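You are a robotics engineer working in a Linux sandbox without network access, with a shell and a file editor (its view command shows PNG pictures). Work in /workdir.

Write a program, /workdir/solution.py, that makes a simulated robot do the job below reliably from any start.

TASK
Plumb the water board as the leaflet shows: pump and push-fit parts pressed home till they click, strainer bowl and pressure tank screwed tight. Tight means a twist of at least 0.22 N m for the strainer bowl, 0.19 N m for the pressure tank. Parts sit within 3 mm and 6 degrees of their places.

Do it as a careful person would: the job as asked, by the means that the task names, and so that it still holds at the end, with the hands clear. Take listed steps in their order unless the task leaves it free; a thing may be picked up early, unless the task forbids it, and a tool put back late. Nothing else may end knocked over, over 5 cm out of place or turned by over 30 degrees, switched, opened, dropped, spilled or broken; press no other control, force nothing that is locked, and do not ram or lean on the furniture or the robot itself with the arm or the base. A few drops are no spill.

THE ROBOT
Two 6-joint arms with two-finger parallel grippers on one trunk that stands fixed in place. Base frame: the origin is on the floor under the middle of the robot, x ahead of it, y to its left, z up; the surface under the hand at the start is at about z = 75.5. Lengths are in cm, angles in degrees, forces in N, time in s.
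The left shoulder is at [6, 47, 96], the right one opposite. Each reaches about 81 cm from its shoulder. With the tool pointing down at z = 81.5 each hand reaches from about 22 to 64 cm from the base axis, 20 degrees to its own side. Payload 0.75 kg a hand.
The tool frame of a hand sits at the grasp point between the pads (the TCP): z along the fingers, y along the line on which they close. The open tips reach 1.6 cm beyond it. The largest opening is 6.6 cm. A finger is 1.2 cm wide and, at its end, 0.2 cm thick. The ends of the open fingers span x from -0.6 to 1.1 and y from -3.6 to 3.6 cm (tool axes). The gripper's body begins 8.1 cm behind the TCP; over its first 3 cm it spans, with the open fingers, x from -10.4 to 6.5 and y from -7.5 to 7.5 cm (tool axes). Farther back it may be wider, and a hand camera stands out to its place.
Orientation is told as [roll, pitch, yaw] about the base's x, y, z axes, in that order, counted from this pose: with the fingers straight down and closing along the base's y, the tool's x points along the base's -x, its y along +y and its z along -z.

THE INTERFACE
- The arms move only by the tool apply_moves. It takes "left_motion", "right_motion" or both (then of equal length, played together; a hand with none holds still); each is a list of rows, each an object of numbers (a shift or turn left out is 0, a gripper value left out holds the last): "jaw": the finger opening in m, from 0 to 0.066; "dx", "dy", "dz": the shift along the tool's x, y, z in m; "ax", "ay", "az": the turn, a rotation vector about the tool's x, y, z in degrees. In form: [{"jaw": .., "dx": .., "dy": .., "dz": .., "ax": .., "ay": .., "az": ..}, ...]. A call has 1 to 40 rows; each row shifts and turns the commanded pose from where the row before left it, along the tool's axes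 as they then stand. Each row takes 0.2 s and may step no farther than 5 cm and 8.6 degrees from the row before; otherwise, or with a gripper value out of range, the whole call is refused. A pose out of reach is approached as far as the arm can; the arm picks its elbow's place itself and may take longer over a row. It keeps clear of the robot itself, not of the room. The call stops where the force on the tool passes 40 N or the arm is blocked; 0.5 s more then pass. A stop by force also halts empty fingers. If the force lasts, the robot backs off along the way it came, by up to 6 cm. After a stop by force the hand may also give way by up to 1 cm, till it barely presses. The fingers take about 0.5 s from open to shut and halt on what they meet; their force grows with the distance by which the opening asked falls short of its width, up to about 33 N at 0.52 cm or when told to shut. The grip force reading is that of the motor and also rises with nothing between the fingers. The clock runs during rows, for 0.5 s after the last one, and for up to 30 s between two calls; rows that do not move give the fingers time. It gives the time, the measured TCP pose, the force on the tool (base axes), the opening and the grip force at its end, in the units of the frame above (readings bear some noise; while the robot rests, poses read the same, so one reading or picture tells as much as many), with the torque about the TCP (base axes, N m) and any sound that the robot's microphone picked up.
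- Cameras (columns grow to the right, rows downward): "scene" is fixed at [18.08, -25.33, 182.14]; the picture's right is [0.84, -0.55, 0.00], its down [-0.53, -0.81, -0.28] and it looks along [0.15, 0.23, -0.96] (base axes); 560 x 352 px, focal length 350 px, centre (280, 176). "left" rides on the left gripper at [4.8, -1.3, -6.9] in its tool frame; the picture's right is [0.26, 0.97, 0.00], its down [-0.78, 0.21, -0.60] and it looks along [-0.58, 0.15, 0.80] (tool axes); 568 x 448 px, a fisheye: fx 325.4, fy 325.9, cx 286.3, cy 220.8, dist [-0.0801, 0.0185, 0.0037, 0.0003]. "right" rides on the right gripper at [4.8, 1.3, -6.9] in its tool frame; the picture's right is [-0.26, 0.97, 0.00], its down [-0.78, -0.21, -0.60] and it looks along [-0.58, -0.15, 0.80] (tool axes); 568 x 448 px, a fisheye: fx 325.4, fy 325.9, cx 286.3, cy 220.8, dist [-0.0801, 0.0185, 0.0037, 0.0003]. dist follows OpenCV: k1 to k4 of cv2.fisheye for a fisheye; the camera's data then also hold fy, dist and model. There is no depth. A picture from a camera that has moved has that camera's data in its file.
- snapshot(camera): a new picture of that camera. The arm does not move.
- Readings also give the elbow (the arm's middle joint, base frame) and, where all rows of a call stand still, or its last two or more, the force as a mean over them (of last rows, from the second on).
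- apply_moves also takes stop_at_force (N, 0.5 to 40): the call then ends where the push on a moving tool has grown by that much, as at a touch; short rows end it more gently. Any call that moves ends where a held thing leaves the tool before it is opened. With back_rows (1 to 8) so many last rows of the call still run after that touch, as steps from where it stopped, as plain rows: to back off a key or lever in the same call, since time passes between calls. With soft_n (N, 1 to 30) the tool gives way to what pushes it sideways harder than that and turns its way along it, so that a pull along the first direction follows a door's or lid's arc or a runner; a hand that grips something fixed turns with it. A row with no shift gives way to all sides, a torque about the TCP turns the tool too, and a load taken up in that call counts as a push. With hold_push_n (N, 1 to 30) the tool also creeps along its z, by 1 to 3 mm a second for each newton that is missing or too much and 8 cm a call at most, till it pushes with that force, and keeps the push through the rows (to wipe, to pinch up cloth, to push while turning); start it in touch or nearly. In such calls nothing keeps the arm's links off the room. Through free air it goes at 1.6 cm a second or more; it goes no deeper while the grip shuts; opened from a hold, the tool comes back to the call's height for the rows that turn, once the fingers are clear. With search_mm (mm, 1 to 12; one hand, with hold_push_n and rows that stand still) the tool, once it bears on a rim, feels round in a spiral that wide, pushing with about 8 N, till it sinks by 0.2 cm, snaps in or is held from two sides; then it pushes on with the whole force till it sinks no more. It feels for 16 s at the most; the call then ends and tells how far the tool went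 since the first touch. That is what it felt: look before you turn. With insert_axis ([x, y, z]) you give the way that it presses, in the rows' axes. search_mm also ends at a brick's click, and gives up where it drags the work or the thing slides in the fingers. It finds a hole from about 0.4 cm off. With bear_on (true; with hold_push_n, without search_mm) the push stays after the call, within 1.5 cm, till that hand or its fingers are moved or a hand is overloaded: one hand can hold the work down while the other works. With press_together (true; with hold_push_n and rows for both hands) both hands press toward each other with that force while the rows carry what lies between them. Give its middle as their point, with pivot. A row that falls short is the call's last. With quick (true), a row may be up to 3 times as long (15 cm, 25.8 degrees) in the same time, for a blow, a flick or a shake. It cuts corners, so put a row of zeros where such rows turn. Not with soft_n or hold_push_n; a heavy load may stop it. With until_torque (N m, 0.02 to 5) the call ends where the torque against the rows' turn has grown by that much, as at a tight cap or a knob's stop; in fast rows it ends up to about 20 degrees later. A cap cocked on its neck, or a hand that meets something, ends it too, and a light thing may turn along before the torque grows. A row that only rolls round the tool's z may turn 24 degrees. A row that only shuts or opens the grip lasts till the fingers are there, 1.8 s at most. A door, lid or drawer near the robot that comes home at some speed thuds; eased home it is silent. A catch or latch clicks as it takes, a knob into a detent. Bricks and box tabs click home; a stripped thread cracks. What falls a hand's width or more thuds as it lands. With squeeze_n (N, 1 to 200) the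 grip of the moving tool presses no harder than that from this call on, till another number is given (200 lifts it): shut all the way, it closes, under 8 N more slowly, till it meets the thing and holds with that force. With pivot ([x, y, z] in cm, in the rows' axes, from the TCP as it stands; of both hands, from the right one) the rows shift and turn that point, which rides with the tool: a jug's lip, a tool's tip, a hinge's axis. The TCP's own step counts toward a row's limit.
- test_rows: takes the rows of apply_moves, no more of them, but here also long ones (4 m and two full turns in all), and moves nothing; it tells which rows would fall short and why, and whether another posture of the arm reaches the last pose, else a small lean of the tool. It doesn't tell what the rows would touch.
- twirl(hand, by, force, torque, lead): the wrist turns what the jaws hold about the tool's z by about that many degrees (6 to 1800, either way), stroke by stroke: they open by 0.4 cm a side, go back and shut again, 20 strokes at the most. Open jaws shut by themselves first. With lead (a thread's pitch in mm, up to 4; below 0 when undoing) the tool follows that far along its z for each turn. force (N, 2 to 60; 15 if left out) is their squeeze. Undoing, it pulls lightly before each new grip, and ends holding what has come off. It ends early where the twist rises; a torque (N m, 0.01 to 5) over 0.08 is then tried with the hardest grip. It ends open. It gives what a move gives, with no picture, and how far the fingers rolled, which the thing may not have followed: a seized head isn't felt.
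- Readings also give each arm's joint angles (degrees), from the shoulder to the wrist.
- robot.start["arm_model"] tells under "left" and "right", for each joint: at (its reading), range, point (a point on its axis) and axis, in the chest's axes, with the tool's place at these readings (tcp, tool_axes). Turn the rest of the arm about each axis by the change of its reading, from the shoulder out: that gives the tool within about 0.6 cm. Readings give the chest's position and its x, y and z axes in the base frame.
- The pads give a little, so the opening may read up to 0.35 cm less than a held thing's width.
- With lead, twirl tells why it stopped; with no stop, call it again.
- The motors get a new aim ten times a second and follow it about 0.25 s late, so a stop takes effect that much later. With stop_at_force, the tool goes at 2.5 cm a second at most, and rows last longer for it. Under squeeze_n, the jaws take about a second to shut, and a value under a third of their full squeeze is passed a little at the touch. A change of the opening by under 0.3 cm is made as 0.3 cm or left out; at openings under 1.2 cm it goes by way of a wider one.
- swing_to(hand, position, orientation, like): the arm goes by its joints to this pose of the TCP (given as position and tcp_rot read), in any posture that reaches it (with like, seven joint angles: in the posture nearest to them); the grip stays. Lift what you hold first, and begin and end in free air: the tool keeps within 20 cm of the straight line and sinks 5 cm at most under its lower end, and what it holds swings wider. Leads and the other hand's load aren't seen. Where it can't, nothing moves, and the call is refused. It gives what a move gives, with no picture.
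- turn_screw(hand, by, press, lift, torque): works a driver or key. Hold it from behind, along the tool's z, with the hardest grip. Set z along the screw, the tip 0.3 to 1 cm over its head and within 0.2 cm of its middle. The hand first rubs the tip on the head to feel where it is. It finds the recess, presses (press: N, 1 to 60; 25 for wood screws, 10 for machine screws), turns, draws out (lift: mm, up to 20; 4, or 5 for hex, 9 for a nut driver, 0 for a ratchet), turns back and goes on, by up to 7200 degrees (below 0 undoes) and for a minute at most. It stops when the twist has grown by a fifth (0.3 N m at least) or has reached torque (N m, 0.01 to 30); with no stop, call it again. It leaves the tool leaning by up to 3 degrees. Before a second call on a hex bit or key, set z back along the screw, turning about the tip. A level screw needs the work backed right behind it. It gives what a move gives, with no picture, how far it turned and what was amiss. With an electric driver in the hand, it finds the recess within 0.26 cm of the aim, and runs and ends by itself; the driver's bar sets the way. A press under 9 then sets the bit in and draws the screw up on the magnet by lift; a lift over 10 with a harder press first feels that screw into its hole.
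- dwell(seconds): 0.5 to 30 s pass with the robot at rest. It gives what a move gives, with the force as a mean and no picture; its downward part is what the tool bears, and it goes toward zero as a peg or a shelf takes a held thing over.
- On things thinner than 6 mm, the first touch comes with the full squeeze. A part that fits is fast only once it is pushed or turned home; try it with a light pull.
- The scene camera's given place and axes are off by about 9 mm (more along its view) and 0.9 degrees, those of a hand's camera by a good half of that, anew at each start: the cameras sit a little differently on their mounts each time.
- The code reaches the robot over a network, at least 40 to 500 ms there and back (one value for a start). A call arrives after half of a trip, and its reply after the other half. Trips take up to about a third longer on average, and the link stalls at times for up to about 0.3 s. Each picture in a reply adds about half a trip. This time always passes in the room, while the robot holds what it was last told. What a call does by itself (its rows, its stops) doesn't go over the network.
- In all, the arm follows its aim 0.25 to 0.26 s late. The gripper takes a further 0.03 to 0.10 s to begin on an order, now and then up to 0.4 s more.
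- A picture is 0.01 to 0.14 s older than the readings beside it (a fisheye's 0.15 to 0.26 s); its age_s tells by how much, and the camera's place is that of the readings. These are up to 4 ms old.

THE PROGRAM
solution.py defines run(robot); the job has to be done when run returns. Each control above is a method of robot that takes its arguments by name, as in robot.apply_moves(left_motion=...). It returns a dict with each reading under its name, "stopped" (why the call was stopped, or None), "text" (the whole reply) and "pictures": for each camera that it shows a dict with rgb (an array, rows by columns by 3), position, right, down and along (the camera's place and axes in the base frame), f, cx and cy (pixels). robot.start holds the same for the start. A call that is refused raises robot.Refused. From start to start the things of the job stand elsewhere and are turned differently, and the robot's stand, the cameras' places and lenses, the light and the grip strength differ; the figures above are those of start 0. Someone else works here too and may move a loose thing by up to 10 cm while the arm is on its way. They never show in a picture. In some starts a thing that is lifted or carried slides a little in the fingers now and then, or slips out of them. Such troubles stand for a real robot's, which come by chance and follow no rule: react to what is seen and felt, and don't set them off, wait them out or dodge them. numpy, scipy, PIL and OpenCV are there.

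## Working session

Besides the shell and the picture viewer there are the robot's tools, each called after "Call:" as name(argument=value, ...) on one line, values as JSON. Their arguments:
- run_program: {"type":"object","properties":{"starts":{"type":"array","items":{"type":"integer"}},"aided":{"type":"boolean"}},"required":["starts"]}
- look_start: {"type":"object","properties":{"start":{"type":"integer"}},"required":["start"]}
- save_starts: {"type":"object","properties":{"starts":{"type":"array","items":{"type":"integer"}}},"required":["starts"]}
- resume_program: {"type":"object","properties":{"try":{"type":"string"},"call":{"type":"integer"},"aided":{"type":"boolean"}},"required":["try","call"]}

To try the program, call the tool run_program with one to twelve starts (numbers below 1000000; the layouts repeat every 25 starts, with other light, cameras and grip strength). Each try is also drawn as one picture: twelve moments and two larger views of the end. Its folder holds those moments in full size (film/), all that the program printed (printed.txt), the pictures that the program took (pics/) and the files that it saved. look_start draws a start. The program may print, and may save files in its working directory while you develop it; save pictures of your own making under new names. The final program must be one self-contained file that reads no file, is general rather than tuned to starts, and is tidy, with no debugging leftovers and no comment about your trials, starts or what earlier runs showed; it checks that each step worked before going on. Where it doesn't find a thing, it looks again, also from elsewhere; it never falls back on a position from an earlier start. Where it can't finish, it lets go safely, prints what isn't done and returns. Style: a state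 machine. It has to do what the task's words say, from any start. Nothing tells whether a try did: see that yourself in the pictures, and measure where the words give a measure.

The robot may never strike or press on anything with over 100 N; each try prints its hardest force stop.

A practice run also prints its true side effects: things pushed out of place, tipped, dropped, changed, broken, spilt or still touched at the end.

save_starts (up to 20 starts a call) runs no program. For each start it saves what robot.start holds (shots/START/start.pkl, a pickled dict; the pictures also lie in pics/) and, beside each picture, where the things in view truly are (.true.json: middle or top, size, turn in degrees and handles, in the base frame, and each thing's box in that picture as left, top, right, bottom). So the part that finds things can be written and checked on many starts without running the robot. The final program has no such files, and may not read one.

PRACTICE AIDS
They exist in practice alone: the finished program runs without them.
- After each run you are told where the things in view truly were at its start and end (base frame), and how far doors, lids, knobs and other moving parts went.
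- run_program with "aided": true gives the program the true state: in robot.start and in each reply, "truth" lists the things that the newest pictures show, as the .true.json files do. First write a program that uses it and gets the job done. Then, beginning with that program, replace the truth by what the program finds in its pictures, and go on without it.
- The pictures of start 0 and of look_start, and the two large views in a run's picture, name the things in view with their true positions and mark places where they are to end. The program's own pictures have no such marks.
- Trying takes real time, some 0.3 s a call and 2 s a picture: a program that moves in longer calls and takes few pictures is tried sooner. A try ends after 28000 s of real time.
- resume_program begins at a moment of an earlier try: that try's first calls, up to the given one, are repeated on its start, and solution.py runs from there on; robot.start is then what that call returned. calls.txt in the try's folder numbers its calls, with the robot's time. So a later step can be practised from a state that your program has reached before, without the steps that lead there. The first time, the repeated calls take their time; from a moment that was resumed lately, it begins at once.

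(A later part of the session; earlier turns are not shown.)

```bash
cd /workdir && ls -la . src dev tmp | head -120 && wc -l src/*.py && cat dev/exp.py && cat solution.py
```

```text
.:
total 40
drwxr-xr-x  9 agent agent 4096 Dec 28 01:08 .
drwxr-xr-x 22 root  root  4096 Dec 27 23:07 ..
drwxr-xr-x  3 agent agent 4096 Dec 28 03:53 dev
drwxr-xr-x  2 agent agent 4096 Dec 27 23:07 pics
drwxr-xr-x 53 agent agent 4096 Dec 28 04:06 runs
drwxr-xr-x 42 agent agent 4096 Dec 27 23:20 shots
-rw-r--r--  1 agent agent   66 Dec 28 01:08 solution.py
drwxr-xr-x  2 agent agent 4096 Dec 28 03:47 src
drwxr-xr-x  3 agent agent 4096 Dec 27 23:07 start0
drwxr-xr-x  2 agent agent 4096 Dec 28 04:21 tmp

dev:
total 76
drwxr-xr-x 3 agent agent 4096 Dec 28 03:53 .
drwxr-xr-x 9 agent agent 4096 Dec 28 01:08 ..
-rw-r--r-- 1 agent agent 3517 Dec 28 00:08 P.json
-rw-r--r-- 1 agent agent 1291 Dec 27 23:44 S.py
drwxr-xr-x 2 agent agent 4096 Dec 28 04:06 __pycache__
-rw-r--r-- 1 agent agent  240 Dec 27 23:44 build.py
-rw-r--r-- 1 agent agent 2964 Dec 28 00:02 dims.py
-rw-r--r-- 1 agent agent  540 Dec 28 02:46 ed.py
-rw-r--r-- 1 agent agent  385 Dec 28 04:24 exp.py
-rw-r--r-- 1 agent agent 2072 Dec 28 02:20 exp1.py
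-rw-r--r-- 1 agent agent  911 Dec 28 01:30 exp2.py
-rw-r--r-- 1 agent agent 2271 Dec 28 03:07 exp3.py
-rw-r--r-- 1 agent agent 1698 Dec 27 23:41 geo.py
-rw-r--r-- 1 agent agent 3461 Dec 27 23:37 lib0.py
-rw-r--r-- 1 agent agent 9172 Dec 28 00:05 models.py
-rw-r--r-- 1 agent agent 1127 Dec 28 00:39 tru.py
-rw-r--r-- 1 agent agent 4040 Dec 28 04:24 wrap.py

src:
total 144
drwxr-xr-x 2 agent agent  4096 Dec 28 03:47 .
drwxr-xr-x 9 agent agent  4096 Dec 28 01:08 ..
-rw-r--r-- 1 agent agent   691 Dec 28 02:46 00_head.py
-rw-r--r-- 1 agent agent    38 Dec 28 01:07 05_trace.py
-rw-r--r-- 1 agent agent  3806 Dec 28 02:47 10_math.py
-rw-r--r-- 1 agent agent  9772 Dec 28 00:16 20_solids.py
-rw-r--r-- 1 agent agent  8019 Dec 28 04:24 30_parts.py
-rw-r--r-- 1 agent agent  6336 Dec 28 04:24 35_jobs.py
-rw-r--r-- 1 agent agent 10349 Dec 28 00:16 40_fit.py
-rw-r--r-- 1 agent agent  9347 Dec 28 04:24 50_arm.py
-rw-r--r-- 1 agent agent 11138 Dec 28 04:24 55_rig.py
-rw-r--r-- 1 agent agent 10966 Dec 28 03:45 60_eyes.py
-rw-r--r-- 1 agent agent 11115 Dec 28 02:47 62_find.py
-rw-r--r-- 1 agent agent  9782 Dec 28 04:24 65_plan.py
-rw-r--r-- 1 agent agent 21065 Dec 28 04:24 70_job.py

tmp:
total 204300
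drwxr-xr-x 2 agent agent     4096 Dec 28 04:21 .
drwxr-xr-x 9 agent agent     4096 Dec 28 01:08 ..
-rw-r--r-- 1 agent agent   143850 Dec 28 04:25 a.png
-rw-r--r-- 1 agent agent    60165 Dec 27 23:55 b0.pkl
-rw-r--r-- 1 agent agent  5851552 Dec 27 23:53 b0.png
-rw-r--r-- 1 agent agent     3265 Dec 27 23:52 b0.py
-rw-r--r-- 1 agent agent    60199 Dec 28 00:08 b1.pkl
-rw-r--r-- 1 agent agent     2731 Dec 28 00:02 b1.py
-rw-r--r-- 1 agent agent  5470919 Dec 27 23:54 b11.png
-rw-r--r-- 1 agent agent  5679825 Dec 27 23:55 b24.png
-rw-r--r-- 1 agent agent  5829145 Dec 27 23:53 b4.png
-rw-r--r-- 1 agent agent      704 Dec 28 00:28 c1.py
-rw-r--r-- 1 agent agent      763 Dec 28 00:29 c2.py
-rw-r--r-- 1 agent agent      909 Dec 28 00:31 c3.py
-rw-r--r-- 1 agent agent     1666 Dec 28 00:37 c4.py
-rw-r--r-- 1 agent agent      660 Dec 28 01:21 d1.py
-rw-r--r-- 1 agent agent      414 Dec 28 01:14 f.py
-rw-r--r-- 1 agent agent     3394 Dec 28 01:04 fd0.pkl
-rw-r--r-- 1 agent agent     3394 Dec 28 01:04 fd1.pkl
-rw-r--r-- 1 agent agent     3394 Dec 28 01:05 fd10.pkl
-rw-r--r-- 1 agent agent     3394 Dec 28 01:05 fd11.pkl
-rw-r--r-- 1 agent agent     3394 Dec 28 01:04 fd2.pkl
-rw-r--r-- 1 agent agent     3394 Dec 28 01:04 fd3.pkl
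-rw-r--r-- 1 agent agent     3394 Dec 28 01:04 fd4.pkl
-rw-r--r-- 1 agent agent     3394 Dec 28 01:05 fd5.pkl
-rw-r--r-- 1 agent agent     3227 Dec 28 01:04 fd6.pkl
-rw-r--r-- 1 agent agent     3394 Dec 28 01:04 fd7.pkl
-rw-r--r-- 1 agent agent     3394 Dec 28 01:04 fd8.pkl
-rw-r--r-- 1 agent agent     3394 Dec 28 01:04 fd9.pkl
-rw-r--r-- 1 agent agent     1753 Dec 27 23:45 fg.py
-rw-r--r-- 1 agent agent     1811 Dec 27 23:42 fr.py
-rw-r--r-- 1 agent agent     2161 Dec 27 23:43 fr2.py
-rw-r--r-- 1 agent agent     2143 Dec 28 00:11 fr3.py
-rw-r--r-- 1 agent agent      635 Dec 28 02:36 g1.py
-rw-r--r-- 1 agent agent      997 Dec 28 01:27 h1.py
-rw-r--r-- 1 agent agent      490 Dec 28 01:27 h2.py
-rw-r--r-- 1 agent agent      503 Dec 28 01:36 h3.py
-rw-r--r-- 1 agent agent      595 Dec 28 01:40 h4.py
-rw-r--r-- 1 agent agent      743 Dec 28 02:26 h5.py
-rw-r--r-- 1 agent agent      895 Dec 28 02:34 h6.py
-rw-r--r-- 1 agent agent      944 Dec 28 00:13 hx.py
-rw-r--r-- 1 agent agent      472 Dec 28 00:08 k0.py
-rw-r--r-- 1 agent agent     2159 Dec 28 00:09 k1.py
-rw-r--r-- 1 agent agent      653 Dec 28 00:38 lay.py
-rw-r--r-- 1 agent agent      337 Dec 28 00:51 lay2.py
-rw-r--r-- 1 agent agent      219 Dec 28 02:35 ld.py
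-rw-r--r-- 1 agent agent      716 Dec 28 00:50 lf.py
-rwxr-xr-x 1 agent agent      228 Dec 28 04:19 lg.sh
-rw-r--r-- 1 agent agent    72373 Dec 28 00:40 m.png
-rw-r--r-- 1 agent agent  1441160 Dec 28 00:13 m2.png
-rw-r--r-- 1 agent agent      872 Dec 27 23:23 o.py
-rw-r--r-- 1 agent agent      247 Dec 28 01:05 o1
-rw-r--r-- 1 agent agent      308 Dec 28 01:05 o2
-rw-r--r-- 1 agent agent     1407 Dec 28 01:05 p1.py
-rw-r--r-- 1 agent agent      662 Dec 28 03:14 pl.py
-rw-r--r-- 1 agent agent      394 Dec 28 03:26 r1.py
-rw-r--r-- 1 agent agent     1210 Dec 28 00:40 sv.py
-rw-r--r-- 1 agent agent 15356873 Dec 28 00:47 sv0.pkl
-rw-r--r-- 1 agent agent 15358371 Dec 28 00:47 sv1.pkl
-rw-r--r-- 1 agent agent 15358845 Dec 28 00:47 sv10.pkl
-rw-r--r-- 1 agent agent 15358194 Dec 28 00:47 sv11.pkl
-rw-r--r-- 1 agent agent 15358687 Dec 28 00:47 sv2.pkl
-rw-r--r-- 1 agent agent 15357859 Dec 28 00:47 sv3.pkl
-rw-r--r-- 1 agent agent 15358851 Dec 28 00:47 sv4.pkl
-rw-r--r-- 1 agent agent 15358194 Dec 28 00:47 sv5.pkl
-rw-r--r-- 1 agent agent 15357366 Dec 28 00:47 sv6.pkl
-rw-r--r-- 1 agent agent 15358358 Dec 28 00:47 sv7.pkl
    21 src/00_head.py
     2 src/05_trace.py
   121 src/10_math.py
   201 src/20_solids.py
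   151 src/30_parts.py
   103 src/35_jobs.py
   204 src/40_fit.py
   185 src/50_arm.py
   210 src/55_rig.py
   206 src/60_eyes.py
   190 src/62_find.py
   177 src/65_plan.py
   448 src/70_job.py
  2219 total
from wrap import *
import wrap as W, resource
class J(Job): pass
def run(robot):
    job,state=begin(robot,J); state=getattr(job,state)
    W.enter(job,state); state=job.step(state); W.enter(job,state)
    for p in job.parts: trace(p.name,None if p.pose is None else p.middle,p.leans)
    print(resource.getrusage(0).ru_maxrss//1000,'MB',[p.name for p in job.parts if p.pose is None])
import sys; sys.path.insert(0,'/workdir/dev')
from exp import run
```

```bash
cd /workdir && cat src/00_head.py src/05_trace.py src/10_math.py src/20_solids.py
```

```text
"""Plumbs the water board as its leaflet shows.

Lengths are in cm, angles in degrees, forces in N. A pose is a 4 x 4 matrix in the base frame.

The hand cameras place everything: solid models of the board and its parts are fitted to the edges
in their pictures. The same fits correct the arms' kinematics. A planner picks grips that both
reach and clear the surroundings, and a state machine works through the leaflet's steps.
"""
import collections
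import contextlib
import copy
import functools
import itertools

import cv2
import numpy as np
from scipy.spatial import ConvexHull
from scipy.spatial.distance import cdist
from scipy.spatial.transform import Rotation

cv2.setNumThreads(1)
def trace(*words, **things):
    pass
# ---------------------------------------------------------------- poses

X, Y, Z = np.eye(3)


def unit(v):
    v = np.asarray(v, float)
    return v / (np.linalg.norm(v, axis=-1, keepdims=True) + 1e-12)


def norm(v):
    return np.linalg.norm(v, axis=-1)


def dot(a, b):
    return np.einsum('...i,...i->...', a, b)


def angle(a, b):
    return np.degrees(np.arccos(np.clip(dot(unit(a), unit(b)), -1, 1)))


def wrap(degrees):
    return (degrees + 180) % 360 - 180


def heading(v):
    return np.degrees(np.arctan2(v[..., 1], v[..., 0]))


def pose(rotation=None, position=(0, 0, 0)):
    result = np.eye(4)
    if rotation is not None:
        result[:3, :3] = rotation
    result[:3, 3] = position
    return result


def shift(x, y=None, z=None):
    return pose(None, x if y is None else (x, y, z))


def translations(steps):
    result = np.tile(np.eye(4), (len(steps), 1, 1))
    result[:, :3, 3] = steps
    return result


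def turn(axis, degrees):
    """Pose of a pure rotation; a stack of them for an array of angles."""
    radians = np.radians(degrees)[..., None, None]
    cross = np.cross(np.eye(3), unit(axis))
    result = np.zeros(radians.shape[:-2] + (4, 4))
    result[..., :3, :3] = np.eye(3) + np.sin(radians) * cross + (1 - np.cos(radians)) * (cross @ cross)
    result[..., 3, 3] = 1
    return result


def turn_about(point, axis, degrees):
    return shift(point) @ turn(axis, degrees) @ shift(-np.asarray(point, float))


def swing(point, start, end):
    """The least turn about the point that takes one direction into another."""
    return turn_about(point, np.cross(start, end), angle(start, end))


def inverse(poses):
    result = np.zeros_like(poses)
    result[..., :3, :3] = np.swapaxes(poses[..., :3, :3], -1, -2)
    result[..., :3, 3] = -np.einsum('...ji,...j->...i', poses[..., :3, :3], poses[..., :3, 3])
    result[..., 3, 3] = 1
    return result


def carry(poses, points):
    """The points moved by a pose, or by each of a stack of poses."""
    points = np.asarray(points, float)
    moved = points @ np.swapaxes(poses[..., :3, :3], -1, -2)
    return moved + (poses[..., :3, 3] if points.ndim == 1 else poses[..., None, :3, 3])


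def nudged(start, step):
    """The pose turned about its own origin by step[:3] and shifted by step[3:], in base axes."""
    return pose(Rotation.from_rotvec(step[:3], degrees=True).as_matrix() @ start[:3, :3], start[:3, 3] + step[3:])


def offset(start, end):
    """The step that nudges start into end."""
    rotation = Rotation.from_matrix(end[..., :3, :3] @ np.swapaxes(start[..., :3, :3], -1, -2))
    return np.concatenate([rotation.as_rotvec(degrees=True), end[..., :3, 3] - start[..., :3, 3]], -1)


def apart(a, b):
    """Distance and angle between two poses."""
    step = offset(a, b)
    return norm(step[3:]), norm(step[:3])


def frame(z_axis, y_hint, position=(0, 0, 0)):
    z_axis = unit(z_axis)
    x_axis = unit(np.cross(y_hint, z_axis))
    return pose(np.column_stack([x_axis, np.cross(z_axis, x_axis), z_axis]), position)


def across(axis):
    """Two unit vectors square to the axis and to each other."""
    first = unit(np.cross(axis, X if abs(axis[0]) < 0.8 else Y))
    return first, np.cross(axis, first)


def stiffness(degrees, cm):
    """Information matrix of a pose that is known to so many degrees and cm along the base axes."""
    return np.diag(1 / np.r_[np.broadcast_to(degrees, 3), np.broadcast_to(cm, 3)].astype(float) ** 2)


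def tied(body, hinge, degrees, cm):
    """The same for a body that can turn and shift by so much about and along the axes of a hinge pose."""
    matrix = np.kron(np.eye(2), hinge[:3, :3].T)
    matrix[3:, :3] = hinge[:3, :3].T @ np.radians(np.cross(np.eye(3), hinge[:3, 3] - body.position)).T
    return matrix.T @ stiffness(degrees, cm) @ matrix
# ---------------------------------------------------------------- solid models

MAX_FACES = 16


class Rod:
    """A cylinder or cone from a to b. trust weighs its edges in a fit; 0 only hides what is behind."""

    def __init__(self, a, b, radius, colour, cap=None, end_radius=None, trust=1.0, rims=(1, 1)):
        self.a = np.array(a, float)
        self.length = norm(np.array(b, float) - self.a)
        self.axis = unit(np.array(b, float) - self.a)
        self.radii = radius, radius if end_radius is None else end_radius
        self.colour, self.cap = colour, cap or colour
        self.trust, self.rims = trust, rims
        self.middle = self.a + self.axis * self.length / 2
        self.reach = np.hypot(self.length / 2, max(self.radii))

    def edges(self, eye, spacing):
        """Points, tangents and steps along the rims and along the outline seen from the eye."""
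        u, v = across(self.axis)
        found = []
        for radius, height, wanted in zip(self.radii, (0, self.length), self.rims):
            if wanted:
                count = int(np.clip(round(6.28 * radius / spacing / 4) * 4, 12, 64))
                t = np.linspace(0, 2 * np.pi, count, endpoint=False)[:, None]
                found.append((self.a + height * self.axis + radius * (np.cos(t) * u + np.sin(t) * v),
                              np.cos(t) * v - np.sin(t) * u, 6.28 * radius / count))
        count = int(min(round(self.length / spacing), 60))
        if count:
            e, slope = eye - self.a, (self.radii[1] - self.radii[0]) / self.length
            cosine = (self.radii[0] + slope * (e @ self.axis)) / (np.hypot(e @ u, e @ v) + 1e-9)
            heights = (np.arange(count)[:, None] + 0.5) * self.length / count
            for side in (-1, 1):
                t = np.arctan2(e @ v, e @ u) + side * np.arccos(np.clip(cosine, -1, 1))
                radial = np.cos(t) * u + np.sin(t) * v
                along = self.axis + slope * radial
                found.append((self.a + self.radii[0] * radial + heights * along,
                              np.tile(unit(along), (count, 1)), self.length / count))
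        return found

    def distance(self, points):
        relative = points - self.middle
        height = relative @ self.axis
        radial = np.sqrt(np.maximum(dot(relative, relative) - height ** 2, 0))
        radial = radial - np.interp(height, (-self.length / 2, self.length / 2), self.radii)
        axial = np.abs(height) - self.length / 2
        return np.hypot(np.maximum(radial, 0), np.maximum(axial, 0)) + np.minimum(np.maximum(radial, axial), 0)


class Hull:
    """A convex solid with flat faces; faces that look up have the cap's colour."""

    def __init__(self, corners, colour, cap=None, trust=1.0):
        self.corners = np.array(corners, float)
        self.colour, self.cap, self.trust = colour, cap or colour, trust
        hull = ConvexHull(self.corners)
        self.faces = hull.equations[np.unique(hull.equations.round(4) + 0.0, axis=0, return_index=True)[1]]
        on_face = np.abs(self.corners @ self.faces[:, :3].T + self.faces[:, 3]) < 1e-3
        self.lines = [(i, j) for i, j in itertools.combinations(sorted(hull.vertices), 2)
                      if (on_face[i] & on_face[j]).sum() >= 2]
        self.middle = self.corners.mean(0)
        self.reach = norm(self.corners - self.middle).max()

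    def edges(self, eye, spacing):
        found = []
        for i, j in self.lines:
            line = self.corners[j] - self.corners[i]
            count = int(min(round(norm(line) / spacing), 40))
            if count:
                found.append((self.corners[i] + (np.arange(count)[:, None] + 0.5) / count * line,
                              np.tile(unit(line), (count, 1)), norm(line) / count))
        return found

    def distance(self, points):
        return (points @ self.faces[:, :3].T + self.faces[:, 3]).max(-1)


def box(xs, ys, zs, colour, cap=None, trust=1.0):
    return Hull(list(itertools.product(xs, ys, zs)), colour, cap, trust)


def upright(x, y, z0, z1, radius, colour, cap=None, **options):
    return Rod((x, y, z0), (x, y, z1), radius, colour, cap, **options)


class Shape:
    """Solids that move together."""

    def __init__(self, solids, spacing=0.3):
        self.solids, self.spacing = solids, spacing
        rods = [s for s in solids if isinstance(s, Rod)]
        hulls = [s for s in solids if isinstance(s, Hull)]
        ordered = rods + hulls
        self.rod_count = len(rods)
        self.middles = np.array([s.middle for s in ordered])
        self.reaches = np.array([s.reach for s in ordered])
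        self.colours = np.array([(s.colour, s.cap) for s in ordered], float)
        self.trusts = np.array([s.trust for s in ordered], float)
        self.rods = np.array([(*s.a, *s.axis, s.length, *s.radii) for s in rods]).reshape(-1, 9)
        self.faces = np.array([np.resize(s.faces, (MAX_FACES, 4)) for s in hulls]).reshape(-1, MAX_FACES, 4)
        self.middle = (self.middles.min(0) + self.middles.max(0)) / 2
        self.reach = (norm(self.middles - self.middle) + self.reaches).max()

    def edges(self, eye):
        """Points, tangents, steps and trust of all edges that a fit may use."""
        found = [(p, t, np.full(len(p), step), np.full(len(p), s.trust))
                 for s in self.solids if s.trust > 0 for p, t, step in s.edges(eye, self.spacing)]
        return [np.concatenate(column) for column in zip(*found)]

    def distance(self, points, within):
        """Distance of each point from the shape; exact only where it is under within."""
        result = np.array(np.broadcast_to(within, len(points)), float)
        for solid in self.solids:
            near = np.flatnonzero(norm(points - solid.middle) - solid.reach < result)
            if len(near):
                result[near] = np.minimum(result[near], solid.distance(points[near]))
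        return result

    def marks(self):
        """Points spread evenly over the shape's edges."""
        points = np.vstack([self.edges(self.middle + 1000 * eye)[0] for eye in (X + 0.1 * Z, Y + 0.1 * Z)])
        chosen, gaps = [], norm(points - self.middle) + 100
        for _ in range(40):
            chosen.append(points[gaps.argmax()])
            gaps = np.minimum(gaps, norm(points - chosen[-1]))
        return np.array(chosen)

    def cast(self, eye, rays):
        """Depth, colour and trust of what each ray from the eye meets first."""
        towards = self.middles - eye
        along = rays @ towards.T
        ray, solid = np.nonzero((dot(towards, towards) - along ** 2 < self.reaches ** 2) & (along > -self.reaches))
        depth, cap = np.empty(len(ray)), np.empty(len(ray), int)
        rod = solid < self.rod_count
        with np.errstate(divide='ignore', invalid='ignore'):
            depth[rod], cap[rod] = self._meet_rods(eye, rays[ray[rod]], self.rods[solid[rod]])
            depth[~rod], cap[~rod] = self._meet_hulls(eye, rays[ray[~rod]], self.faces[solid[~rod] - self.rod_count])
        order = np.argsort(-depth)
        result = np.full(len(rays), np.inf), np.zeros((len(rays), 3)), np.zeros(len(rays))
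        for column, values in zip(result, (depth, self.colours[solid, cap], self.trusts[solid])):
            column[ray[order]] = values[order]
        return result

    @staticmethod
    def _meet_rods(eye, rays, rods):
        start, axis, length, r0, r1 = eye - rods[:, :3], rods[:, 3:6], *rods[:, 6:].T
        slope, h0, dh = (r1 - r0) / length, dot(start, axis), dot(rays, axis)
        radius = r0 - 0.002 + slope * h0
        a = 1 - dh ** 2 * (1 + slope ** 2)
        b = dot(start, rays) - h0 * dh - radius * slope * dh
        c = dot(start, start) - h0 ** 2 - radius ** 2
        side = (-b - np.sqrt(b * b - a * c)) / a
        height = h0 + side * dh
        side = np.where((side > 0) & (height >= 0) & (height <= length), side, np.inf)
        end = (np.where(dh < 0, length, 0) - h0) / dh
        end = np.where((end > 0) & (a * end ** 2 + 2 * b * end + c <= 0), end, np.inf)
        return np.minimum(side, end), (end < side) & (dh < 0)

    @staticmethod
    def _meet_hulls(eye, rays, faces):
        rate = dot(faces[..., :3], rays[:, None])
        t = -(faces[..., :3] @ eye + faces[..., 3] + 0.001) / rate
        entries = np.where(rate < 0, t, -np.inf)
        entry, leave = entries.max(1), np.where(rate >= 0, t, np.inf).min(1)
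        top = faces[np.arange(len(rays)), entries.argmax(1), 2] > 0.9
        return np.where((entry < leave) & (leave > 0), np.maximum(entry, 0), np.inf), top


class Body:
    """A shape at a pose."""

    def __init__(self, name, shape, at=None):
        self.name, self.shape, self.pose = name, shape, at

    @property
    def position(self):
        return self.pose[:3, 3]

    @property
    def middle(self):
        return carry(self.pose, self.shape.middle)

    def distance(self, points, within):
        return self.shape.distance(carry(inverse(self.pose), points), within)


def cast(bodies, eye, rays):
    """Depth, colour, trust and index of the body that each ray meets first."""
    depth, colour = np.full(len(rays), np.inf), np.tile(np.array(WOOD, float), (len(rays), 1))
    trust, index = np.ones(len(rays)), np.full(len(rays), -1)
    for i, body in enumerate(bodies):
        towards = body.middle - eye
        near = np.flatnonzero(towards @ towards - (rays @ towards) ** 2 < body.shape.reach ** 2)
        if len(near):
            d, c, t = body.shape.cast(carry(inverse(body.pose), eye), rays[near] @ body.pose[:3, :3])
            nearer = d < depth[near]
            hit = near[nearer]
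            depth[hit], colour[hit], trust[hit], index[hit] = d[nearer], c[nearer], t[nearer], i
    return depth, colour, trust, index
```

```bash
cd /workdir && cat src/30_parts.py src/35_jobs.py
```

```text
# ---------------------------------------------------------------- the things of the job

WOOD, PALE_WOOD, PLY_EDGE, HOLE = (195, 150, 95), (235, 200, 130), (150, 115, 60), (95, 70, 40)
BROWN, WHITE, PAPER = (98, 72, 58), (222, 212, 196), (185, 172, 152)
GREY, DARK_GREY, BLACK, BORE = (150, 147, 138), (85, 82, 75), (40, 37, 33), (80, 70, 58)
SKY, AZURE, BRASS, YELLOW = (80, 130, 180), (58, 100, 155), (150, 98, 22), (230, 195, 60)
CLEAR, MESH, RUBBER, STEEL = (180, 162, 125), (125, 100, 72), (222, 80, 50), (170, 158, 138)
PAINTS = {'blue': (52, 70, 122), 'red': (160, 44, 30), 'green': (58, 100, 43)}

TABLE, BOARD_TOP, RACK_TOP = 74.0, 75.5, 76.2
MANIFOLD_X, PORT_TOP = 7.5, 4.0
PORTS = {'blue': 17.0, 'red': 11.8, 'green': 6.6, 'link': 1.0, 'gauge': -4.2, 'tank': -11.5, 'stop': -17.8}
CRADLE, STRAINER, OUTLET = (-4.5, -3.5), (-7.0, 16.0), (-9.0, 10.0)


def hexagon(x, y, z0, z1, radius, colour, cap=None):
    corners = np.radians(np.arange(0, 360, 60))
    return Hull([(x + radius * np.cos(t), y + radius * np.sin(t), z) for t in corners for z in (z0, z1)], colour, cap)


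def patch(x, y, z, half_x, half_y, colour):
    return box((x - half_x, x + half_x), (y - half_y, y + half_y), (z - 0.3, z + 0.01), colour)


def socket(x, y, foot, top, colour, collet=SKY):
    """An upright push-fit socket with its coloured collet."""
    return [upright(x, y, foot, top - 0.04, 1.09, colour, rims=(0, 1), trust=0.5),
            upright(x, y, top - 0.3, top, 0.96, collet, rims=(0, 1), trust=2),
            upright(x, y, top - 0.1, top + 0.01, 0.6, min(colour, BORE), rims=(0, 1), trust=2)]


def board_shape():
    x, (cx, cy), (sx, sy) = MANIFOLD_X, CRADLE, STRAINER
    solids = [box((-12.5, 12.5), (-20.5, 20.5), (-1.5, 0), PLY_EDGE, BROWN, trust=0.3),
              Rod((x, -19.3, 1.3), (x, 18.8, 1.3), 1.1, WHITE, trust=0.5),
              hexagon(x, PORTS['tank'], 3.0, 4.08, 1.44, (150, 90, 15), (250, 200, 90)),
              hexagon(x, PORTS['tank'], 3.8, 4.09, 0.89, (90, 50, 10)),
              upright(x, PORTS['tank'], 1.3, 3.0, 1.15, (120, 75, 15), rims=(0, 0), trust=0.5),
              upright(sx, sy, 0, 2.22, 2.7, BLACK, (48, 45, 40)),
              upright(sx, sy, 2.22, 3.48, 1.92, BLACK, (52, 49, 44), rims=(0, 1)),
              upright(sx, sy, 3.4, 3.49, 1.38, (28, 26, 24), rims=(0, 1)),
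              Rod((sx, sy, 1.3), (*OUTLET, 1.3), 0.75, BLACK, rims=(0, 0), trust=0.3),
              Rod((sx, sy, 1.3), (sx, sy + 4.4, 1.3), 0.8, BLACK, trust=0)]
    solids += socket(*OUTLET, 0, PORT_TOP, BLACK)
    for name, y in PORTS.items():
        if name != 'tank':
            solids += socket(x, y, 1.3, PORT_TOP, WHITE)
    for y in (14.4, 3.8, -7.8):
        solids += [Rod((x, y - 0.5, 1.3), (x, y + 0.5, 1.3), 1.17, (115, 112, 105)),
                   box((x - 2, x + 2), (y - 0.5, y + 0.5), (0, 0.25), DARK_GREY, trust=0)]
    for k in (-1, 1):
        solids += [box((cx + k * 2.41, cx + k * 3.01), (cy - 6.62, cy + 6.62), (0, 0.8), DARK_GREY, GREY),
                   box((cx - 3.01, cx + 3.01), (cy + k * 6.02, cy + k * 6.62), (0, 0.8), DARK_GREY, GREY),
                   patch(cx + k, -7.5, 0.02, 0.41, 0.41, (210, 140, 30))]
        solids += [upright(k * 11.3, y, 0, 0.1, 0.4, (200, 195, 185), rims=(0, 1)) for y in (-19.3, 19.3)]
    return Shape(solids, 0.4)


def stand_shape(half_x, half_y, holes, extras=()):
    """A parts board with its square holes."""
    plate = box((-half_x, half_x), (-half_y, half_y), (TABLE - RACK_TOP, 0), (190, 155, 90), PALE_WOOD, trust=0.5)
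    return Shape([plate, *extras] + [patch(x, y, 0, half, half, HOLE) for x, y, half in holes], 0.4)


def rack_shape():
    holes = [(-4.5, -5.5, 1.24), (-4.5, 6, 0.64), (-11.5, -4.5, 0.64)] + [(3.5, y, 0.64) for y in (-5.2, 0, 5.2)]
    extras = [box((-7.5, -1.5), (0.1, 0.9), (0, 0.8), WOOD, trust=0), upright(-4.5, 0.5, 0.8, 1.6, 0.4, WOOD, trust=0)]
    return stand_shape(15.5, 8.5, holes, extras)


def holder_shape():
    return stand_shape(9.5, 8, [(-6, 4.5, 0.65), (-6, -4.5, 0.65), (-0.5, 4.5, 0.65), (7, 4.5, 0.65), (4, -4, 0.84)])


def leaflet_shape():
    return Shape([Hull([(x, y, z) for y in (-21, 21) for x, z in ((0, 0), (14, 26.5), (19.3, 0))], PAPER)], 1.0)


def wall_shape():
    """The corner of the room that juts into the table, in the board's frame."""
    return Shape([box((25.5, 70), (-100, -38), (-1.5, 120), PAPER, trust=-1)])


def pump_shape():
    head = [(k * (2.58 - inset), y, z) for k in (-1, 1) for inset, z in ((0, 1.2), (0, 5.95), (0.45, 6.4))
            for y in (2.0 + inset, 7.07 - inset)]
    return Shape([box((-2.33, 2.33), (-5.9, 5.9), (0, 0.8), BLACK, trust=0.5),
                  Rod((0, -7.0, 3.68), (0, 2.0, 3.68), 2.44, BLACK),
                  Rod((0, -7.5, 3.68), (0, -7.0, 3.68), 2.14, GREY, trust=0.5),
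                  Rod((0, 7.07, 3.68), (0, 8.0, 3.68), 1.4, BLACK, trust=0.5),
                  Hull(head, AZURE, trust=0.4), patch(0, 4.57, 6.4, 0.81, 1.81, WHITE),
                  Rod((-4.5, 4.5, 1.7), (4.5, 4.5, 1.7), 0.8, BLACK, trust=0),
                  *socket(-4.5, 4.5, 1.0, 3.96, BLACK), *socket(4.5, 4.5, 1.0, 3.96, BLACK)])


def link_shape(span, colour):
    solids = [Rod((0, -span / 2, 4.05), (0, span / 2, 4.05), 0.58, colour, rims=(0, 0))]
    for k in (-1, 1):
        y = k * span / 2
        solids += [upright(0, y, 0, 1.73, 0.58, colour, rims=(1, 0)), upright(0, y, 1.73, 4.8, 1.03, WHITE),
                   Rod((0, y, 4.05), (0, y - k * 2.26, 4.05), 1.03, WHITE, rims=(0, 1)),
                   upright(0, y, 4.8, 5.1, 1.03, WHITE, end_radius=0.75, rims=(0, 1), trust=0.5)]
    return Shape(solids, 0.25)


def tank_shape():
    return Shape([upright(0, 0, 0, 1.06, 0.78, BRASS, rims=(1, 0)), upright(0, 0, 1.06, 1.84, 1.37, BRASS, trust=0.1),
                  upright(0, 0, 1.84, 3.33, 1.1, AZURE, end_radius=2.79, trust=0.5),
                  upright(0, 0, 3.33, 5.77, 2.79, AZURE, rims=(0, 0)), upright(0, 0, 5.77, 8.81, 2.79, WHITE),
                  upright(0, 0, 8.81, 10.49, 2.79, AZURE, rims=(0, 1)),
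                  upright(0, 0, 10.49, 11.06, 2.79, AZURE, end_radius=2.52, rims=(0, 1), trust=0.5),
                  upright(0, 0, 11.06, 12.3, 2.52, AZURE, end_radius=0.6, rims=(0, 0), trust=0.5),
                  upright(0, 0, 12.3, 13.4, 0.42, BLACK)])


def gauge_shape():
    return Shape([upright(0, 0, 0, 1.9, 0.58, BRASS, rims=(1, 0), trust=2), upright(0, 0, 1.9, 2.65, 0.88, BRASS, trust=0.1),
                  upright(0, 0, 2.65, 4.7, 2.1, STEEL, rims=(1, 0), trust=0.2),
                  upright(0, 0, 4.6, 4.71, 2.06, (235, 228, 215), rims=(0, 1))], 0.25)


def stop_shape():
    return Shape([upright(0, 0, 0, 1.73, 0.59, YELLOW, rims=(1, 0)), upright(0, 0, 1.73, 3.15, 0.9, YELLOW),
                  upright(0, 0, 3.15, 3.3, 0.9, YELLOW, end_radius=0.72, rims=(0, 1))], 0.15)


def screen_shape():
    return Shape([upright(0, 0, 0, 0.22, 1.2, (160, 140, 115), trust=0.2),
                  upright(0, 0, 0.22, 3.78, 1.1, MESH, rims=(0, 0), trust=0.5), upright(0, 0, 3.78, 4, 1.2, WHITE),
                  upright(0, 0, 3.9, 4.01, 0.91, (110, 90, 68), rims=(0, 1))], 0.2)


def ring_shape():
    points = [(2.32 * np.cos(t), 2.32 * np.sin(t), 0.2) for t in np.radians(np.arange(0, 361, 18))]
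    return Shape([Rod(a, b, 0.2, RUBBER, rims=(0, 0)) for a, b in zip(points, points[1:])], 0.35)


def bowl_shape():
    return Shape([upright(0, 0, 0, 1.6, 2.6, CLEAR, trust=0.5), upright(0, 0, 1.6, 4.3, 2.35, CLEAR),
                  upright(0, 0, 4.3, 4.8, 2.35, CLEAR, end_radius=1.9, rims=(0, 1))])


def riser_shape(colour):
    return Shape([upright(0, 0, 0, 6.2, 0.59, colour),
                  upright(0, 0, 6.1, 6.21, 0.42, tuple(0.27 * c for c in colour), rims=(0, 1))], 0.2)


def valve_shape(colour):
    return Shape([*socket(0, 0, 0, 5.59, WHITE, tuple(0.8 * c + 50 for c in colour)),
                  Rod((0, 0, 2.85), (-1.7, 0, 2.85), 0.72, colour, rims=(0, 0), trust=0.5),
                  Rod((-1.97, -1.4, 2.85), (-1.97, 1.4, 2.85), 0.38, colour)], 0.2)
# ---------------------------------------------------------------- parts, their grips and their seats

PAD = np.array([0.4, 0.0, 0.9])          # the middle of the finger pads, in the tool frame
LEANS, SPINS = np.arange(0, 181, 10), np.arange(0, 360, 10)

# A round stretch of a part where it may be gripped. bite is how far the fingertips pass its middle.
# passing marks one that serves only to hand the part over.
Handle = collections.namedtuple('Handle', 'middle axis diameter bite cost passing', defaults=(0.7, 0, False))


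class Part(Body):
    """A loose part.

    seat is its place in the board's frame, depth how far it sinks into that place, and joint how it
    is fixed there. folds tells how often it looks the same in a full turn about its z; 0 means round.
    """

    def __init__(self, name, shape, seat, depth, joint, handles, folds=0, pinch=(0, 200), weight=0.2, two_ended=False,
                 faint=0.4):
        super().__init__(name, shape)
        self.seat, self.depth, self.joint, self.handles = seat, depth, joint, handles
        self.folds, self.pinch, self.weight, self.two_ended = folds, pinch, weight, two_ended
        self.faint, self.leans = faint, False
        self.threaded, self.fitted, self.setbacks = False, False, 0

    def grips(self):
        return Grips(self)


class Grips:
    """All ways to hold a part, as poses of the tool in its frame, with the spins about a handle side by side."""

    def __init__(self, part):
        self.poses = np.concatenate([
            frame(h.axis, across(h.axis)[0], h.middle) @ turn(Z, SPINS) @ turn(Y, 180 - lean) @ turn(Z, roll)
            @ shift(-PAD[0], 0, h.bite - FINGERTIP) for h in part.handles for lean in LEANS for roll in (0, 180)])
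        self.widths, self.costs, self.loose = np.repeat(
            [(h.diameter, h.cost, np.inf if h.passing else 0) for h in part.handles], len(self.poses) // len(part.handles), 0).T
        self.handles = [h for h in part.handles for _ in range(len(self.poses) // len(part.handles))]
        self.openings = np.minimum(self.widths + 1.4, OPEN)
        stride = 1 if part.folds else len(SPINS)
        for width, opening in set(zip(self.widths, self.openings)):
            chosen = np.flatnonzero(self.widths == width)
            for jaw, back in ((width + 0.3, 0), (opening, 0), (opening, 1.5), (opening, 3)):
                balls = placed(self.poses[chosen[::stride]] @ shift(0, 0, -back), hand_balls(jaw))
                gaps = part.shape.distance(balls[..., :3].reshape(-1, 3), 4.0).reshape(balls.shape[:2]) - balls[..., 3]
                self.costs[chosen[np.repeat(gaps.min(1), stride) < 0]] = np.inf

    def nearest(self, grip):
        """The cost of working with the listed grip that is most like this one."""
        unlike = norm(carry(self.poses, PAD) - carry(grip, PAD)) + angle(self.poses[:, :3, 2], grip[:3, 2]) / 30
        return self.loose[np.where(np.isfinite(self.costs), unlike, np.inf).argmin()]

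    def beside(self, grip, width, wanted=True):
        """The cost of each grip for a second hand, while a first one holds the part with this grip."""
        costs, first = np.full(len(self.costs), np.inf), placed(grip, np.vstack([hand_balls(width), finger_balls(width + 1)]))
        for second in np.unique(self.widths):
            chosen = np.flatnonzero(np.isfinite(self.costs) & (self.widths == second) & wanted
                                    & (angle(self.poses[:, :3, 2], grip[:3, 2]) > 45))
            for part in np.array_split(chosen, len(chosen) // 100 + 1):
                balls = placed(self.poses[part], np.vstack([hand_balls(second), finger_balls(second + 1.4)]))
                costs[part] = tightness(ball_gaps(balls, first) - 0.15) * 2
        return costs


def make_parts():
    """The parts in the leaflet's order."""
    def port(name, z):
        return shift(MANIFOLD_X, PORTS[name], z)

    def link(name, span, colour, seat):
        handles = [Handle((0, 0, 4.05), Y, 1.16, 0.9)]
        handles += [Handle((0, k * span / 2, z), Z, diameter, cost=1, passing=True)
                    for k in (-1, 1) for z, diameter in ((3.4, 2.06), (0.7, 1.16))]
        return Part(name, link_shape(span, colour), seat, 1.7, 'push', handles, folds=2)

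    stem = PORT_TOP - 1.72
    parts = [
        Part('pump', pump_shape(), shift(*CRADLE, 0), 0.8, 'push',
             [Handle((0, 0.2, 3.68), Y, 4.88, 1.2), Handle((0, -4.5, 3.68), Y, 4.88, 1.2, 8, True)], folds=1, weight=3),
        Part('screen', screen_shape(), shift(*STRAINER, 2.6), 0.9, 'set',
             [Handle((0, 0, 3.2), Z, 2.3), Handle((0, 0, 0.8), Z, 2.3, cost=1, passing=True)], pinch=(0, 8),
             two_ended=True),
        Part('ring', ring_shape(), shift(*STRAINER, 2.22), 1.3, 'set', [Handle((0, 0, 0.2), Z, 5.0, 0.7)], pinch=(4.6, 200),
             two_ended=True),
        Part('bowl', bowl_shape(), shift(*STRAINER, 2.5), 1.0, 'screw', [Handle((0, 0, 3.2), Z, 4.7, 1.0)], faint=0.2),
        link('short link', 7.5, BLACK, shift(MANIFOLD_X - 3.75, PORTS['link'], stem) @ turn(Z, 90)),
        link('long link', 9.0, PAINTS['blue'], shift(OUTLET[0], OUTLET[1] - 4.5, stem)),
        Part('tank', tank_shape(), port('tank', 3.03), 1.05, 'screw',
             [Handle((0, 0, z), Z, 5.58, 1.2, cost) for z, cost in ((9.3, 0.5), (7.0, 0), (4.5, 1))], weight=1.5),
        Part('stop', stop_shape(), port('stop', stem), 1.7, 'push',
             [Handle((0, 0, 2.65), Z, 1.8, 0.55), Handle((0, 0, 0.7), Z, 1.18, 0.5, 1, True)]),
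        Part('gauge', gauge_shape(), port('gauge', stem), 1.7, 'push',
             [Handle((0, 0, 3.8), Z, 4.2, 0.8), Handle((0, 0, 0.8), Z, 1.16, cost=1, passing=True)], weight=0.6)]
    parts += [Part(f'{colour} riser', riser_shape(PAINTS[colour]), port(colour, stem), 1.7, 'push',
                   [Handle((0, 0, 4.6), Z, 1.18, 0.9), Handle((0, 0, 3.4), Z, 1.18, 0.9, 0.5),
                    Handle((0, 0, 1.4), Z, 1.18, 0.9, 0.5, True)], two_ended=True)
              for colour in ('green', 'red', 'blue')]
    parts += [Part(f'{colour} valve', valve_shape(PAINTS[colour]), port(colour, stem + 4.5), 1.7, 'push',
                   [Handle((0, 0, 4.5), Z, 2.16, 0.8), Handle((0, 0, 1.1), Z, 2.16, cost=1, passing=True)], folds=1)
              for colour in ('green', 'red', 'blue')]
    return parts
```

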